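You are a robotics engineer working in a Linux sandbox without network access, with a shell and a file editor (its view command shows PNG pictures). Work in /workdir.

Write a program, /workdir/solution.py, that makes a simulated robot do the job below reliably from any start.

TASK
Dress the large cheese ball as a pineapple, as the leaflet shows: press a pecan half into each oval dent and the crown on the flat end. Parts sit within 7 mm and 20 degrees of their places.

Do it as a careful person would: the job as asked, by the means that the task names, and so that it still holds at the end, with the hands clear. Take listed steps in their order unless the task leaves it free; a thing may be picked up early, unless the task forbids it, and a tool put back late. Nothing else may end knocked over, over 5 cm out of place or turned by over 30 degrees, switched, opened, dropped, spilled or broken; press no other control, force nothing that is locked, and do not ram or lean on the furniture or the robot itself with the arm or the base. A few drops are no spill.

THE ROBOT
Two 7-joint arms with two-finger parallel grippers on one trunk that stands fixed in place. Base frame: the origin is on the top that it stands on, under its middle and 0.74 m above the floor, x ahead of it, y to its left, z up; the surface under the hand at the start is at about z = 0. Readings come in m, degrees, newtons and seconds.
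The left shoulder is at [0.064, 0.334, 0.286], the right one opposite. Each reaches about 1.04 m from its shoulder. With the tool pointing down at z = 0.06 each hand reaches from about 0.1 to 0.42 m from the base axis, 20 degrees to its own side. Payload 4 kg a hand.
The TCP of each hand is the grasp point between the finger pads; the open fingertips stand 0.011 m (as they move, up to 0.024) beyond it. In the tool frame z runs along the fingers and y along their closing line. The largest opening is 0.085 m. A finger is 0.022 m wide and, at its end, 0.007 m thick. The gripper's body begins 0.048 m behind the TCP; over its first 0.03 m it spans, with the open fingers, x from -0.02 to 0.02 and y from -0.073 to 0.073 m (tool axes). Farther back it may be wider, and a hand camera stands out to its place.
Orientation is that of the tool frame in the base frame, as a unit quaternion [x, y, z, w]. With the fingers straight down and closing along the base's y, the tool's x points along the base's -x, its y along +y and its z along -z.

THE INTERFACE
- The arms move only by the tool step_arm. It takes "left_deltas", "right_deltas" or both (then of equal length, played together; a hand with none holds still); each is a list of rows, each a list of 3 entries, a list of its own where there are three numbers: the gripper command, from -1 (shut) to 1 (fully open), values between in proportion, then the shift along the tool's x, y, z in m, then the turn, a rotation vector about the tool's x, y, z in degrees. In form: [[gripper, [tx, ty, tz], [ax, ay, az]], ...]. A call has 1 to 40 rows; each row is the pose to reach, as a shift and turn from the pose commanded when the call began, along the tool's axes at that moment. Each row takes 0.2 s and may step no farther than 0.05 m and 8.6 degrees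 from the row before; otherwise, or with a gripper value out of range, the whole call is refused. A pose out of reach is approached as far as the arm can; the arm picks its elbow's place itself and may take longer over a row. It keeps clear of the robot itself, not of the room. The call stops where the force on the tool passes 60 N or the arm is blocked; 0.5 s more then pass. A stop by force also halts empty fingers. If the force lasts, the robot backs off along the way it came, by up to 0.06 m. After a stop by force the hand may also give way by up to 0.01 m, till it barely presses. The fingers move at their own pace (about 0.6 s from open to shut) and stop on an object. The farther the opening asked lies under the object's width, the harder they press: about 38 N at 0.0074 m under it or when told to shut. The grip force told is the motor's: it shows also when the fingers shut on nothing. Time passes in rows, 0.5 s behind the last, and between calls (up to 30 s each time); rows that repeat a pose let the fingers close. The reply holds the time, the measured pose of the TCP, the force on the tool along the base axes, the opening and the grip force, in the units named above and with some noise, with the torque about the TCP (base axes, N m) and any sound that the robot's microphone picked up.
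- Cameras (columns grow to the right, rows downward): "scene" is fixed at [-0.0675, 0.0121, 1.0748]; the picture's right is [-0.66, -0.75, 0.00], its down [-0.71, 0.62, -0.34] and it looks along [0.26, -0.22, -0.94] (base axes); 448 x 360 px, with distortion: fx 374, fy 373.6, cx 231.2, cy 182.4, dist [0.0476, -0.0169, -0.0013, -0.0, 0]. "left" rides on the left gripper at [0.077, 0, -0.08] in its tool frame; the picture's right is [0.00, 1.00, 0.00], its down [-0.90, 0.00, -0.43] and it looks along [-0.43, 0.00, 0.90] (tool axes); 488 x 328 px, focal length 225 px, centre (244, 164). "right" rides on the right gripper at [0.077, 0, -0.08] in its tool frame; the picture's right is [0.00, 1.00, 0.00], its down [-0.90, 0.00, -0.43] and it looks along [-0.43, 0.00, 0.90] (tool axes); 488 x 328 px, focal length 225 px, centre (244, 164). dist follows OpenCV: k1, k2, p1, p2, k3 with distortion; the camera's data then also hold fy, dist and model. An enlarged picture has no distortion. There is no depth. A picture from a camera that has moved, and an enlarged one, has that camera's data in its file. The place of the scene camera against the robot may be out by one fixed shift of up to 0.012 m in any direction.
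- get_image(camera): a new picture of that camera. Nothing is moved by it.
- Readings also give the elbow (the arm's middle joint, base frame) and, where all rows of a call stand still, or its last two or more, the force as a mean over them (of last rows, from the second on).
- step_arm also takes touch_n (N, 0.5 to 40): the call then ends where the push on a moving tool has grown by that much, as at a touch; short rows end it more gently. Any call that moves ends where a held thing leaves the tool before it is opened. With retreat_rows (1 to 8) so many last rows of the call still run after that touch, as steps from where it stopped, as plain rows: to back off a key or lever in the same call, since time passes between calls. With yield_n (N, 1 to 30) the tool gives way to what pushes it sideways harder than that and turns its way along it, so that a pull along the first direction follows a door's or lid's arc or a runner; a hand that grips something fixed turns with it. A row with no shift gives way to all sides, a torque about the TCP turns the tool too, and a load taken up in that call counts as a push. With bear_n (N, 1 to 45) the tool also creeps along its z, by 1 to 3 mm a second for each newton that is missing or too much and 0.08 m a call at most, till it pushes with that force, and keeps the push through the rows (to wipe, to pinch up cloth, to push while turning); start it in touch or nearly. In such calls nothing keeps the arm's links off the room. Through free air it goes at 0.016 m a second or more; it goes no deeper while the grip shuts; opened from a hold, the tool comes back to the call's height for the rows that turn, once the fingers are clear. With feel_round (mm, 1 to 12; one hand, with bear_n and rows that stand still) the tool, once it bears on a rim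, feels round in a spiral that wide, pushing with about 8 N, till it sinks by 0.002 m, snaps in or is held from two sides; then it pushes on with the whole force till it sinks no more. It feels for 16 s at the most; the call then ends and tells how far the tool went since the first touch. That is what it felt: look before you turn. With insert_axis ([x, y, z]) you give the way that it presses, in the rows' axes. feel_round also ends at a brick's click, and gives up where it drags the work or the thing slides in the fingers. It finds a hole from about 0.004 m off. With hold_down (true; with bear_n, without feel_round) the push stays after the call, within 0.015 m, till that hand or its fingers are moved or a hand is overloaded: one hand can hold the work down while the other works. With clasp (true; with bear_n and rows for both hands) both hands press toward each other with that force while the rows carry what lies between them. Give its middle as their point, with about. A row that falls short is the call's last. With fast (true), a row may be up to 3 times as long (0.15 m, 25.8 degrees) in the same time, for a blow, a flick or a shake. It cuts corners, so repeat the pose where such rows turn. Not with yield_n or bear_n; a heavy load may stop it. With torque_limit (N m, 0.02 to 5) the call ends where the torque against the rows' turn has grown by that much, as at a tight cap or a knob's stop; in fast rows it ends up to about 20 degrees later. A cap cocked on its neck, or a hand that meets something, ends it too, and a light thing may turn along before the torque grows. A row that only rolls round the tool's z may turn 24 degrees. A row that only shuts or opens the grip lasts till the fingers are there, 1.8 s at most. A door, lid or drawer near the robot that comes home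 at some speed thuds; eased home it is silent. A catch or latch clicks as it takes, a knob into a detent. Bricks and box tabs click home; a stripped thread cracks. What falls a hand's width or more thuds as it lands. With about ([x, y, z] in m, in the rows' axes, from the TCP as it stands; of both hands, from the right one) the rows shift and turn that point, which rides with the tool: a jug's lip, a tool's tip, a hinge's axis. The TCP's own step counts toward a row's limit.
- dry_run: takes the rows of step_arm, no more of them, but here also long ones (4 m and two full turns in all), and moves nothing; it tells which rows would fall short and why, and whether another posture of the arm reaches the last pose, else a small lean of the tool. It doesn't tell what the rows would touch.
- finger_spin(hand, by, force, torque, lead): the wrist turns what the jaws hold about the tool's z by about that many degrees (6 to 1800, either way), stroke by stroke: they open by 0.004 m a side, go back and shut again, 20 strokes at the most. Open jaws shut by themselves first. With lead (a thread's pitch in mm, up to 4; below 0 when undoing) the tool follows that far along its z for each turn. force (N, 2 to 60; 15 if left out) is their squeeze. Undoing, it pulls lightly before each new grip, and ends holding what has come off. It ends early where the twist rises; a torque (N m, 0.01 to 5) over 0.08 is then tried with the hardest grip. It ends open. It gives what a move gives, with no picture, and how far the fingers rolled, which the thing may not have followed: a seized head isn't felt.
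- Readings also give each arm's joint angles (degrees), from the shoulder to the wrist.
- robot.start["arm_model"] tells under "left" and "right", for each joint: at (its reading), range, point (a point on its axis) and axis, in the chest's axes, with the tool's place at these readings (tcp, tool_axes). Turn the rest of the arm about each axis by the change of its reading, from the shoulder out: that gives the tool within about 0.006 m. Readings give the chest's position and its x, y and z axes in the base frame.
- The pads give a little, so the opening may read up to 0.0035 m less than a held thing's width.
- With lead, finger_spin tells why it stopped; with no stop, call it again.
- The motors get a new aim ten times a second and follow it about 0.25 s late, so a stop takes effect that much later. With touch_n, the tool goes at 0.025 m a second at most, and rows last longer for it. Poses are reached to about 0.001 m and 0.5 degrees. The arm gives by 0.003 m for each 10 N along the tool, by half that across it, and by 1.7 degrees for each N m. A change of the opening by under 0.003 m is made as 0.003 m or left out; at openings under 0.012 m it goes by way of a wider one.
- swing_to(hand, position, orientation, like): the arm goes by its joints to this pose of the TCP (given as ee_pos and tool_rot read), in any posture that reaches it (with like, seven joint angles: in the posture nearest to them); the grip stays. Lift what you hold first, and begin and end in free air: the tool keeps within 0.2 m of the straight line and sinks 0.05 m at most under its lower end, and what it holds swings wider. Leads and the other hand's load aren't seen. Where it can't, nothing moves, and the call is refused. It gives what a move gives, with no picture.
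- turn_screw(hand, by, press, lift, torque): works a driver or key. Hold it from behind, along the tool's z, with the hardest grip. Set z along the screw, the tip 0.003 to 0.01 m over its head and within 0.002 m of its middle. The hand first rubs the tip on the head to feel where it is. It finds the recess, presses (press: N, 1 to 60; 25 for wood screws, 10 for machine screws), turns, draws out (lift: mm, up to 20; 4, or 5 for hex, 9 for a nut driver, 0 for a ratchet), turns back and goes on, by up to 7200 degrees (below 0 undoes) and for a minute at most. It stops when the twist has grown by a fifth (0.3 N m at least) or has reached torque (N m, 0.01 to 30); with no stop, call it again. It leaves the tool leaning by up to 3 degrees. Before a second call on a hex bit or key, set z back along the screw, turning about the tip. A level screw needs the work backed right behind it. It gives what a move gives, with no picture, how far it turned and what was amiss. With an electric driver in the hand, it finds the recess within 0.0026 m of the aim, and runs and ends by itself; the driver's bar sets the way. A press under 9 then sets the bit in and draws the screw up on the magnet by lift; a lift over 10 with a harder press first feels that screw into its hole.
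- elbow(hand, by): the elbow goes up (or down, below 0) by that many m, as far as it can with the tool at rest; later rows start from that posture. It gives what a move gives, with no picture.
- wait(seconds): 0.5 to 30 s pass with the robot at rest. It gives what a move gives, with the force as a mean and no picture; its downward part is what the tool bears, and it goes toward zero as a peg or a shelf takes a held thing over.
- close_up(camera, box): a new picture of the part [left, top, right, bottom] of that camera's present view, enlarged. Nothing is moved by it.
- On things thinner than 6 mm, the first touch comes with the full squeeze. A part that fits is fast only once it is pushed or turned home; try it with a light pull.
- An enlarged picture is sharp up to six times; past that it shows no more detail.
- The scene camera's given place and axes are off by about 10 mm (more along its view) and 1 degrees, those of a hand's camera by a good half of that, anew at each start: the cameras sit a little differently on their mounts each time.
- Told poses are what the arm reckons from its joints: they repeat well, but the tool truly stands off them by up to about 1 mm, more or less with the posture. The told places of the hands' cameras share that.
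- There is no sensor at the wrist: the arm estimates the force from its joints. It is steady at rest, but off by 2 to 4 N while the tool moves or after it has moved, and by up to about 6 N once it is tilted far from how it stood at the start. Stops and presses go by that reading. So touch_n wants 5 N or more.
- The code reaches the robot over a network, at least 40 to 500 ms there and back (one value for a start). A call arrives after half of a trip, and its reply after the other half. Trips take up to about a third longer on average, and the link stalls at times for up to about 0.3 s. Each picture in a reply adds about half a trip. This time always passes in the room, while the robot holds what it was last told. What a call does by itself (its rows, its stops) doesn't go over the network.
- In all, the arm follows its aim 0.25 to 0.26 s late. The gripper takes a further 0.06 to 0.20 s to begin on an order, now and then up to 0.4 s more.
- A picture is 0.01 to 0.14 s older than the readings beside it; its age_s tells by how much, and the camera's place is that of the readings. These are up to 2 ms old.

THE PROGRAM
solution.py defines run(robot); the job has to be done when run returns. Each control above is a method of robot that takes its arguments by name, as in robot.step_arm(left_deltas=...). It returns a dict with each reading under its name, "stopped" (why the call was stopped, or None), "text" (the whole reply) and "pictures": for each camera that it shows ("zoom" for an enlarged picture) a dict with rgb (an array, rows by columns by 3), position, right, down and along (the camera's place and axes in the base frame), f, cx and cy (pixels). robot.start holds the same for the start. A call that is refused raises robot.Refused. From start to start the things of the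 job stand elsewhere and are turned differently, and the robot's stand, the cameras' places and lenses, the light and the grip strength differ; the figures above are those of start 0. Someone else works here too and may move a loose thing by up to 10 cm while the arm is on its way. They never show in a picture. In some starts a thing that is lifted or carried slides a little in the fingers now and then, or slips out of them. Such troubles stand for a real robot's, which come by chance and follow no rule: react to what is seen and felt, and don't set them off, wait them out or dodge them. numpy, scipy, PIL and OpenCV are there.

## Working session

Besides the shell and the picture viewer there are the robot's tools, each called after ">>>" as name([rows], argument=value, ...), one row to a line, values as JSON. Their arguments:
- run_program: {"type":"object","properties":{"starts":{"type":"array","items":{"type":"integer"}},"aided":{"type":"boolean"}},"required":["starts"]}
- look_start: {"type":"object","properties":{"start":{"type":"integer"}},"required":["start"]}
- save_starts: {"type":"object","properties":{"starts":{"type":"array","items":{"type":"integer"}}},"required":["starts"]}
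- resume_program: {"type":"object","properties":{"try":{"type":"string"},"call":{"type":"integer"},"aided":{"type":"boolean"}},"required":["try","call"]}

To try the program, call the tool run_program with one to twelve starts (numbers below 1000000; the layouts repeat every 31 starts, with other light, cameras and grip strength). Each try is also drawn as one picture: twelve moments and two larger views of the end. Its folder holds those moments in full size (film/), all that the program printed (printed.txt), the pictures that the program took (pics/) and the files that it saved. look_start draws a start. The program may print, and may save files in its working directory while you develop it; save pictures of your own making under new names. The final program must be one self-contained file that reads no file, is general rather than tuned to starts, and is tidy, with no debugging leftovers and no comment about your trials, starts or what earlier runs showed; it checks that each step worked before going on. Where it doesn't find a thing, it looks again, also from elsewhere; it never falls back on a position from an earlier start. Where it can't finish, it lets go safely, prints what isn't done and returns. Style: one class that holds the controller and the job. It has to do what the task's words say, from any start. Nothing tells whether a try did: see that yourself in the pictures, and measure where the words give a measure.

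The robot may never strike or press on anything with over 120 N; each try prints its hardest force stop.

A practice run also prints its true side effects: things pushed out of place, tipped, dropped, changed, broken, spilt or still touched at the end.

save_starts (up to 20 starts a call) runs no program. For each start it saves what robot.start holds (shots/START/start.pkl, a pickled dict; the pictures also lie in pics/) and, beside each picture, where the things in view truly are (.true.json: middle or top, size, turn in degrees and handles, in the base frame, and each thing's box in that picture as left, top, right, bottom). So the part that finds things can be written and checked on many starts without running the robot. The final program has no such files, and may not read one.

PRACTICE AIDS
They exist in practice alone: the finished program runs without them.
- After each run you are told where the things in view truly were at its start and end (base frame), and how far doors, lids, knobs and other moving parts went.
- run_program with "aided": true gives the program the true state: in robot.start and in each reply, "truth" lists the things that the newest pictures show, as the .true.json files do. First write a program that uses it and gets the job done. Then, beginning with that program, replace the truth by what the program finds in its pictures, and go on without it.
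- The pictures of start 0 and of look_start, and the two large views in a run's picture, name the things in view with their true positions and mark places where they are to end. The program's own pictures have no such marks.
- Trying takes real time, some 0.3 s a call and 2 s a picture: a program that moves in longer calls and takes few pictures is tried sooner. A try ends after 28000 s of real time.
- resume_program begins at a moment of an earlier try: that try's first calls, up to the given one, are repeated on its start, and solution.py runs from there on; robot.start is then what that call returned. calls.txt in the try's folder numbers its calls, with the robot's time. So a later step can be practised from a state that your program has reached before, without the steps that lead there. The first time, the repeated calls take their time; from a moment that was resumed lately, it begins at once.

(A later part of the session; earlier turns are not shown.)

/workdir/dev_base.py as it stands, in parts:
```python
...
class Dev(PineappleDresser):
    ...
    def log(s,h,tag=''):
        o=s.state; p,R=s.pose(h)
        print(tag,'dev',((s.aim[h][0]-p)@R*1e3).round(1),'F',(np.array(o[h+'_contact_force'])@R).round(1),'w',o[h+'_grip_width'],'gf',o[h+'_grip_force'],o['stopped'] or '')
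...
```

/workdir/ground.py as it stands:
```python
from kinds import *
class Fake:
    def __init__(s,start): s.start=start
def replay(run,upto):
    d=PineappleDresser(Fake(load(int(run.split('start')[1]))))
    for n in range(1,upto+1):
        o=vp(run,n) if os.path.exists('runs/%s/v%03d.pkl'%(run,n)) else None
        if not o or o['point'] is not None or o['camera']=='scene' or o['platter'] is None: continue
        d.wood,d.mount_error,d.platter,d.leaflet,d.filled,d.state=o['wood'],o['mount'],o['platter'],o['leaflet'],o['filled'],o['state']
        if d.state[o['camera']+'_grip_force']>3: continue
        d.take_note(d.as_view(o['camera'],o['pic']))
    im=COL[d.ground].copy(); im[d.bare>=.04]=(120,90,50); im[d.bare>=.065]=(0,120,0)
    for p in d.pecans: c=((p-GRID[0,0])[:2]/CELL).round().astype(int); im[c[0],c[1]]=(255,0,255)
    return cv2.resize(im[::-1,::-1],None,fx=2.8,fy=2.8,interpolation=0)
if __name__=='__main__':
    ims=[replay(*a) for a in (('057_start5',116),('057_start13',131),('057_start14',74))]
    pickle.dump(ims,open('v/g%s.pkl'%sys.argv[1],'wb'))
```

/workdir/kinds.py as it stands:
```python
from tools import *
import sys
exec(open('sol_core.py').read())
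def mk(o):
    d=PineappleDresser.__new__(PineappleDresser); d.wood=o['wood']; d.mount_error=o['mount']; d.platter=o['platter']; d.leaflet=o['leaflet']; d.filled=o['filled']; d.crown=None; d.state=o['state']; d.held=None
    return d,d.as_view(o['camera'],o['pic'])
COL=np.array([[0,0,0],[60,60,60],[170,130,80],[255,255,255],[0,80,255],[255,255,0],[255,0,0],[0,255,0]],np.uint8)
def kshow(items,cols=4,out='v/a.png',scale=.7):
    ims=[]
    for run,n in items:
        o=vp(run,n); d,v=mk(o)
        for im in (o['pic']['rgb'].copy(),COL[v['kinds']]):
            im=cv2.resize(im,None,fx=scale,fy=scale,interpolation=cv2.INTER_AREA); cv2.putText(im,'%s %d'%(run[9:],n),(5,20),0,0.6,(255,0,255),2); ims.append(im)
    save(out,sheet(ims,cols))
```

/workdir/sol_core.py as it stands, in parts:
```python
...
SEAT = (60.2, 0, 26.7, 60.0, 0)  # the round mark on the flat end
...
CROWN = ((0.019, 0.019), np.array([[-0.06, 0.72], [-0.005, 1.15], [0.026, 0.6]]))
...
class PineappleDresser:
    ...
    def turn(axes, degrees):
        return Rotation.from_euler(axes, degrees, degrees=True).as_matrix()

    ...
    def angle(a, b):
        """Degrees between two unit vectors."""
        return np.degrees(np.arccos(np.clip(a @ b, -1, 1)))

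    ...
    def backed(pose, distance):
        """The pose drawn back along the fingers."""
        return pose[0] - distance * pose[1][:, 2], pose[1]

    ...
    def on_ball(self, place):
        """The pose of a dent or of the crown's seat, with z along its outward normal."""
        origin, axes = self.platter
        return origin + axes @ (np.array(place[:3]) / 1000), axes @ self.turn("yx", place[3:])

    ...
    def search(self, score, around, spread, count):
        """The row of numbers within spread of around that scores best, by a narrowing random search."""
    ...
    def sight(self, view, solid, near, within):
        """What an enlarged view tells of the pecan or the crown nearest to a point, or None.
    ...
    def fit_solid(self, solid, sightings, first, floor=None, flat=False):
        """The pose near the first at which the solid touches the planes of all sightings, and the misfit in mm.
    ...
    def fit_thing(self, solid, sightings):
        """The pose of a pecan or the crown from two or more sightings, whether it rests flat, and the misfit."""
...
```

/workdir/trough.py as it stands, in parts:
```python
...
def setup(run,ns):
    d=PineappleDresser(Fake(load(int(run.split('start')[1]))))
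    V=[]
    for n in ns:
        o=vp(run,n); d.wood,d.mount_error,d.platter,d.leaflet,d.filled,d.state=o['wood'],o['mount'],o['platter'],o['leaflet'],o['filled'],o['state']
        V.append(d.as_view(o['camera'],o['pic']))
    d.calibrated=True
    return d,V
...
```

View /workdir/v/a.png

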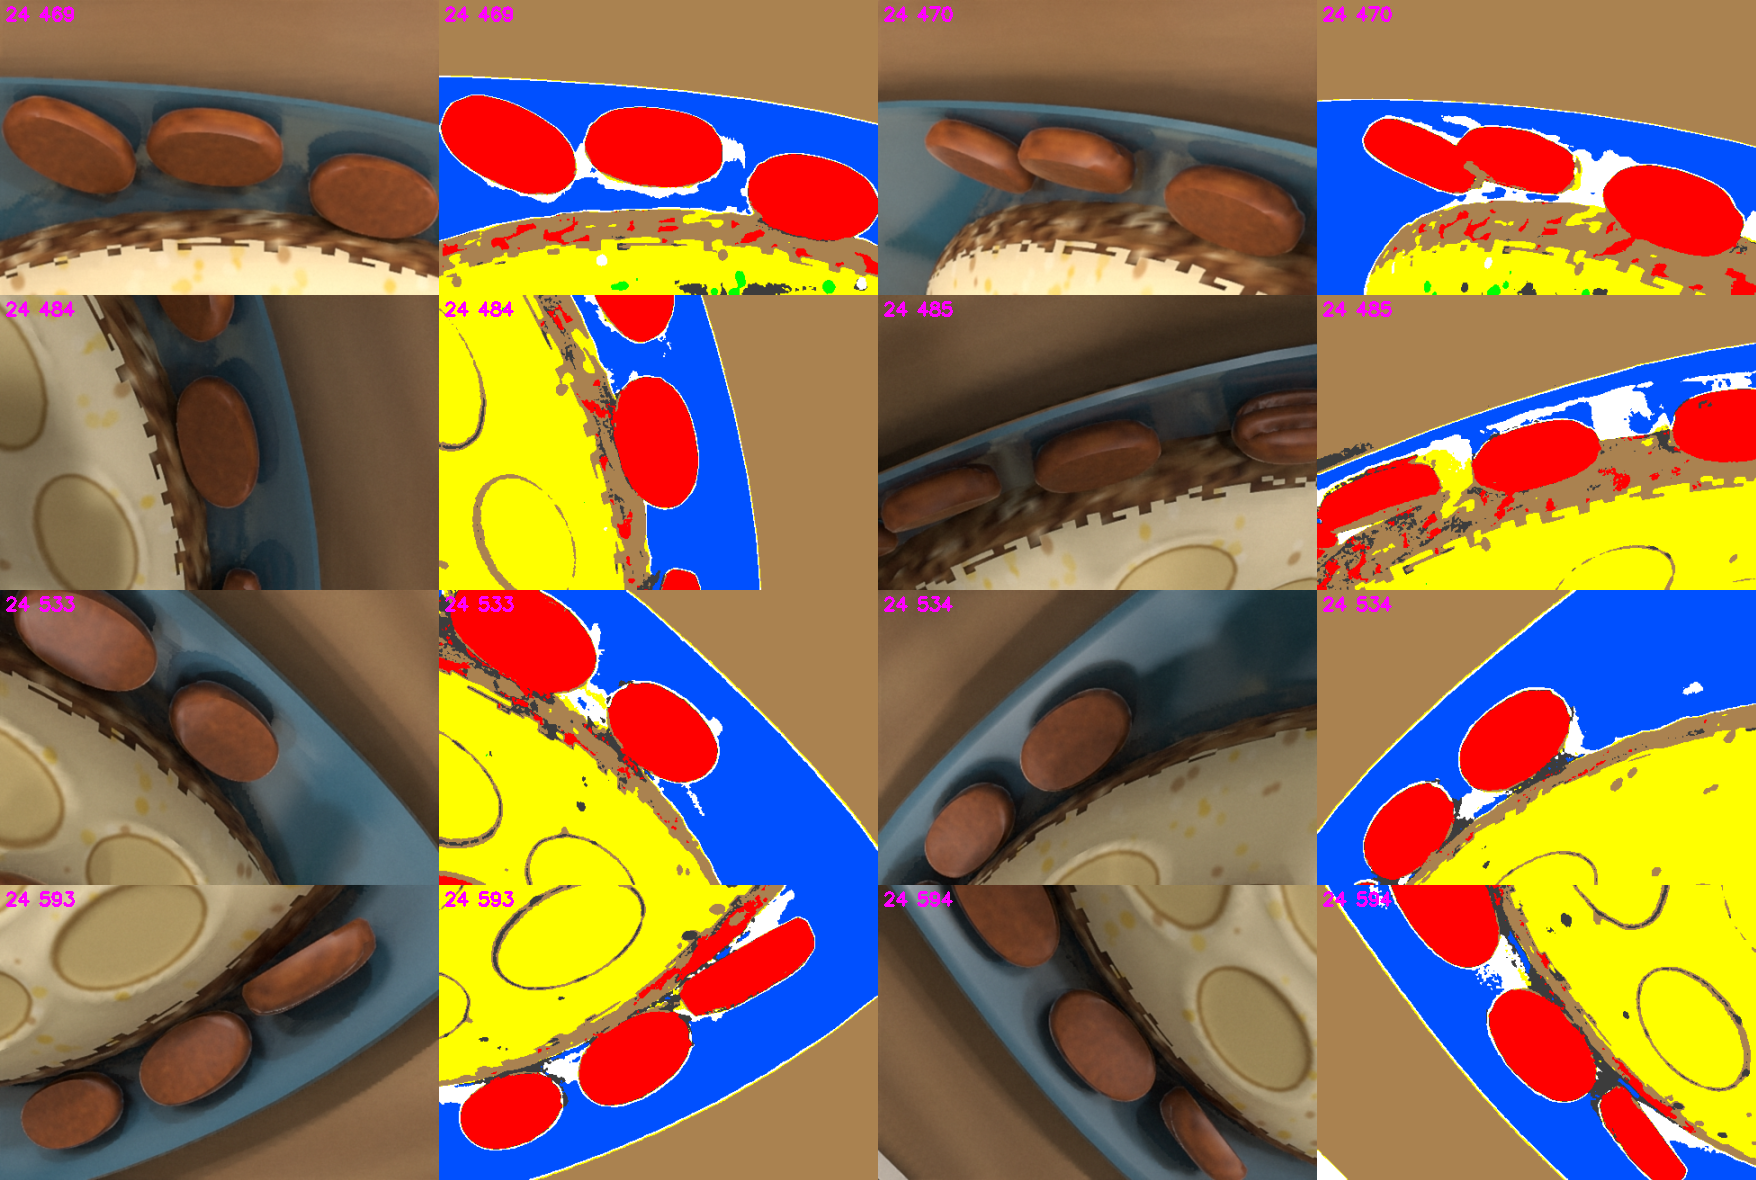

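```bash
cd /workdir; cat > crownerr.py <<'E'
from trough import *
R=[]
for run in sorted(os.path.basename(x) for x in glob.glob('runs/060_*')):
    L=open('runs/%s/log.txt'%run).read().split('\n'); k=0
    for j,l in enumerate(L):
        if 'inspect crown' in l: i=j
        if '->' in l and 'crown error' in L[j+1] and 'inf' not in L[j+1] or '->' in l and re.search(r', (4[5-9]|5\d|6\d)\)$',l) and 'crown error' in L[j+1]:
            a=int(re.search(r' p(\d+)\]',L[i])[1])+1; b=int(re.search(r' p(\d+)\]',l)[1])
            d,V=setup(run,range(a,b+1)); T=[t for n in range(a,b+1) for t in vp(run,n)['truth'] or []]
            ball=[t for t in T if t['name']=='large cheese ball']; cr=[t for t in T if t['name']=='pineapple crown']
            if not ball or not cr: continue
            d.platter=(np.r_[ball[0]['centre'][:2],0],d.turn('z',ball[0]['yaw'])); d.platter=(d.platter[0]-.002*d.platter[1][:,0],d.platter[1]); seat=d.on_ball(SEAT)
            near=np.array([float(x) for x in re.search(r'-> \[(.*?)\]',l)[1].split()])
            S=[s for s in (d.sight(v,CROWN,near,.04) for v in V[1:]) if s]; t=d.fit_thing(CROWN,S)
            f,m=d.fit_solid(CROWN,S,d.backed(seat,-.059),d.backed(seat,.001),True)
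            tr=(cr[0]['centre']-seat[0])@seat[1]*1e3
            e=lambda p,b:((d.backed(p,b)[0]-seat[0])@seat[1]*1e3)
            R.append(np.r_[e(t['pose'],.03)[:2]-tr[:2],e(t['pose'],.012)[:2]-tr[:2],e(f,.012)[:2]-tr[:2]])
            print(run[4:],len(S),'true',tr.round(1),cr[0]['tilt'],'free',e(t['pose'],.012).round(1),'%.0f deg mis %.2f'%(d.angle(t['pose'][1][:,2],seat[1][:,2]),t['misfit']),'flat',e(f,.012).round(1),'%.0f mis %.2f'%(d.angle(f[1][:,2],seat[1][:,2]),m))
R=np.array(R); print(R.mean(0).round(2),R.std(0).round(2))
E
python3 crownerr.py
```

```text
start10 3 true [ 0.8  0.4 49.9] 60 free [ 1.  -0.1 47.1] 2 deg mis 1.59 flat [ 0.8 -0.  47. ] 0 mis 1.61
start10 3 true [ 0.8  0.4 49.9] 60 free [ 1.4 -0.3 46.9] 1 deg mis 1.49 flat [ 1.1 -0.3 47. ] 1 mis 1.50
start10 3 true [ 0.8  0.4 49.9] 60 free [ 1.3  0.2 46.8] 2 deg mis 1.43 flat [ 0.8  0.2 47. ] 1 mis 1.45
start10 3 true [ 0.8  0.4 49.9] 60 free [ 1.7  0.1 46.3] 2 deg mis 1.38 flat [ 1.1  0.1 46.8] 1 mis 1.41
start10 3 true [ 0.8  0.4 49.9] 60 free [ 1.8 -0.1 46. ] 1 deg mis 1.37 flat [ 1.1  0.1 46.5] 0 mis 1.41
start10 3 true [ 0.8  0.4 49.9] 60 free [ 0.6  1.6 47.4] 6 deg mis 1.75 flat [ 0.8  1.5 46.9] 1 mis 1.87
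start10 3 true [ 0.8  0.4 49.9] 60 free [ 1.6  1.  46.1] 1 deg mis 1.45 flat [ 1.   0.9 46.6] 0 mis 1.47
start15 3 true [-2.7  1.3 49.9] 60 free [-0.3  1.9 46.5] 1 deg mis 1.66 flat [-0.5  1.9 46.8] 0 mis 1.67
start15 3 true [-2.7  1.3 49.9] 60 free [-4.2  0.4 48.5] 0 deg mis 1.86 flat [-4.1  0.4 47.9] 1 mis 1.90
start15 3 true [-2.7  1.3 49.9] 60 free [-4.1  1.2 47.1] 0 deg mis 1.42 flat [-4.1  1.2 47.1] 0 mis 1.42
start15 3 true [ 1.8  3.2 49.6] 60 free [ 2.4  3.2 48.6] 2 deg mis 1.84 flat [ 2.5  3.1 47.8] 1 mis 1.90
start15 3 true [ 1.8  3.2 49.6] 60 free [ 0.   2.7 47.2] 1 deg mis 1.44 flat [ 0.2  2.7 47.2] 0 mis 1.45
start15 3 true [ 1.8  3.2 49.6] 60 free [-0.3  2.1 48.9] 1 deg mis 1.99 flat [-0.   2.  48.1] 1 mis 2.06
start15 3 true [ 1.8  3.2 49.6] 60 free [ 0.2  2.9 46.9] 1 deg mis 2.00 flat [ 0.1  3.  47. ] 0 mis 2.01
start15 3 true [ 1.8  3.2 49.6] 60 free [-0.3  2.1 48.6] 0 deg mis 1.98 flat [-0.2  2.  47.9] 1 mis 2.04
start17 3 true [ 0.9  2.  50.1] 60 free [ 3.7  2.  46.5] 3 deg mis 1.78 flat [ 3.   1.9 46.8] 0 mis 1.83
start17 3 true [ 0.9  2.  50.1] 60 free [-1.2  1.8 47.9] 0 deg mis 1.71 flat [-1.   1.8 47.5] 0 mis 1.74
start19 3 true [-0.5 -0.2 49.7] 60 free [-1.  -0.  46.9] 3 deg mis 1.99 flat [-0.8 -0.1 47.1] 1 mis 2.01
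start19 3 true [-0.5 -0.2 49.7] 60 free [-1.1 -0.6 47.5] 2 deg mis 2.15 flat [-0.8 -0.6 47.4] 1 mis 2.17
start19 3 true [-0.5  0.8 49.7] 60 free [ 0.5 -0.4 47.4] 2 deg mis 1.77 flat [ 0.3 -0.4 47.2] 1 mis 1.79
start19 3 true [-0.5  0.8 49.7] 60 free [ 1.   0.2 48. ] 3 deg mis 1.98 flat [ 0.6  0.1 47.5] 0 mis 1.99
start19 3 true [-0.6  4.5 49.6] 60 free [ 0.1  4.1 45.6] 1 deg mis 1.49 flat [-0.3  4.2 46.4] 0 mis 1.51
start19 3 true [-0.6  4.5 49.6] 60 free [-3.4  5.4 47.5] 3 deg mis 1.84 flat [-2.9  5.3 47.5] 1 mis 1.88
start19 3 true [ 2.2  0.6 50.5] 60 free [ 0.3  0.6 47.6] 3 deg mis 1.73 flat [ 0.7  0.5 47.5] 1 mis 1.77
start19 3 true [ 2.2  0.6 50.5] 60 free [-0.1  1.3 47.8] 3 deg mis 1.86 flat [ 0.4  1.2 47.7] 1 mis 1.91
start20 3 true [ 1.8  8.2 49.7] 60 free [ 1.5  8.  48. ] 5 deg mis 2.33 flat [ 2.5  7.7 47.7] 2 mis 2.42
start20 3 true [ 1.8  8.2 49.7] 60 free [ 3.8  7.7 47. ] 1 deg mis 1.21 flat [ 3.6  7.6 47. ] 1 mis 1.22
start22 3 true [ 0.7 -8.6 49.9] 60 free [ 1.5 -8.3 47.9] 2 deg mis 1.58 flat [ 1.4 -8.2 47.5] 1 mis 1.60
start22 3 true [ 0.7 -8.6 49.9] 60 free [ 1.  -8.6 48. ] 2 deg mis 1.80 flat [ 1.2 -8.5 47.7] 1 mis 1.84
start24 3 true [ 2.5 -0.7 52.9] 53 free [ 4.3  0.  51. ] 6 deg mis 1.90 flat [ 5.  -0.3 49.2] 4 mis 2.15
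start24 3 true [ 2.5 -0.7 52.9] 53 free [ 1.9  0.4 48.7] 12 deg mis 2.03 flat [ 3.6 -0.2 48.4] 3 mis 2.15
start24 3 true [ 2.5 -0.7 52.9] 52 free [ 4.4  0.  50.3] 6 deg mis 1.86 flat [ 5.  -0.2 49. ] 4 mis 2.07
start24 3 true [ 0.9  1.1 50.2] 60 free [ 1.6  0.6 45.1] 8 deg mis 2.34 flat [ 3.   0.4 46.2] 0 mis 2.17
start24 3 true [ 0.9  1.1 50.2] 60 free [ 3.1  0.9 45.6] 1 deg mis 1.64 flat [ 2.8  1.2 46.5] 0 mis 1.68
start24 3 true [ 0.9 -0.7 50.2] 60 free [ 1.7 -0.1 46.9] 1 deg mis 1.59 flat [ 1.6 -0.1 47. ] 0 mis 1.59
start24 3 true [ 0.9 -0.7 50.2] 60 free [ 0.7 -0.9 47.1] 0 deg mis 1.62 flat [ 0.7 -0.9 47.1] 0 mis 1.62
start24 3 true [ 0.9  0.3 50.2] 60 free [ 1.3  0.4 48. ] 2 deg mis 1.42 flat [ 1.2  0.4 47.6] 1 mis 1.44
start24 3 true [ 0.9  0.3 50.2] 60 free [ 0.6  0.2 47.2] 0 deg mis 1.79 flat [ 0.6  0.2 47.1] 0 mis 1.79
start27 3 true [ 0.7  0.4 49.8] 60 free [ 3.4  0.3 46.7] 1 deg mis 2.24 flat [ 3.1  0.4 46.9] 0 mis 2.23
start27 3 true [ 0.7  0.4 49.8] 60 free [-0.7  0.3 47.3] 0 deg mis 2.17 flat [-0.6  0.3 47.2] 0 mis 2.17
start28 3 true [-0.6 -5.1 49.6] 60 free [ 0.1 -4.  46.4] 1 deg mis 2.14 flat [-0.3 -4.1 46.7] 0 mis 2.16
start28 3 true [-0.6 -5.1 49.6] 60 free [ 0.5 -4.4 44.7] 8 deg mis 2.83 flat [ 0.1 -4.3 46.5] 0 mis 2.38
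start29 3 true [ 0.4  1.5 49.2] 60 free [ 1.9  2.1 45.3] 6 deg mis 1.94 flat [ 1.6  2.  46.6] 1 mis 2.15
start29 3 true [ 1.3  2.6 50.9] 60 free [ 3.9  2.7 45.9] 5 deg mis 1.91 flat [ 3.7  2.5 46.8] 1 mis 2.03
start29 3 true [ 0.1  5.6 52.7] 50 free [ 1.9  5.4 51.6] 11 deg mis 1.73 flat [ 2.8  4.9 49.4] 6 mis 2.26
start29 3 true [ 0.1  4.6 52.7] 50 free [ 3.7  3.7 48.9] 11 deg mis 1.74 flat [ 5.6  3.2 48.7] 5 mis 2.17
start29 3 true [ 3.1  1.8 49.9] 60 free [ 1.1  0.8 47.9] 3 deg mis 1.97 flat [ 2.   0.6 47.5] 1 mis 2.02
start30 3 true [ 0.  -1.3 50.6] 60 free [-2.4 -0.7 49.4] 1 deg mis 2.04 flat [-2.  -0.8 48.2] 1 mis 2.14
start30 3 true [ 0.  -1.3 50.6] 60 free [-2.4 -1.  50.8] 1 deg mis 2.41 flat [-1.6 -1.3 48.6] 1 mis 2.74
start30 3 true [-0.5 -1.3 49.8] 60 free [ 0.6 -1.8 47.3] 3 deg mis 1.62 flat [ 0.3 -1.7 47.2] 1 mis 1.66
start30 3 true [-0.5 -1.3 49.8] 60 free [ 0.5 -1.9 47.4] 2 deg mis 1.80 flat [ 0.3 -1.8 47.2] 1 mis 1.84
start30 3 true [-0.5 -1.3 49.8] 60 free [ 0.4 -1.5 47.6] 2 deg mis 1.77 flat [ 0.3 -1.4 47.4] 1 mis 1.81
start30 3 true [-0.5 -1.3 49.8] 60 free [ 0.9 -0.8 47.4] 2 deg mis 1.80 flat [ 0.7 -0.7 47.2] 1 mis 1.81
start30 3 true [-0.5 -1.3 49.8] 60 free [ 0.4 -1.7 47.4] 3 deg mis 1.75 flat [ 0.1 -1.6 47.2] 1 mis 1.79
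[ 0.54 -0.15  0.23 -0.06  0.33 -0.12] [2.01 0.7  1.57 0.59 1.54 0.58]
```

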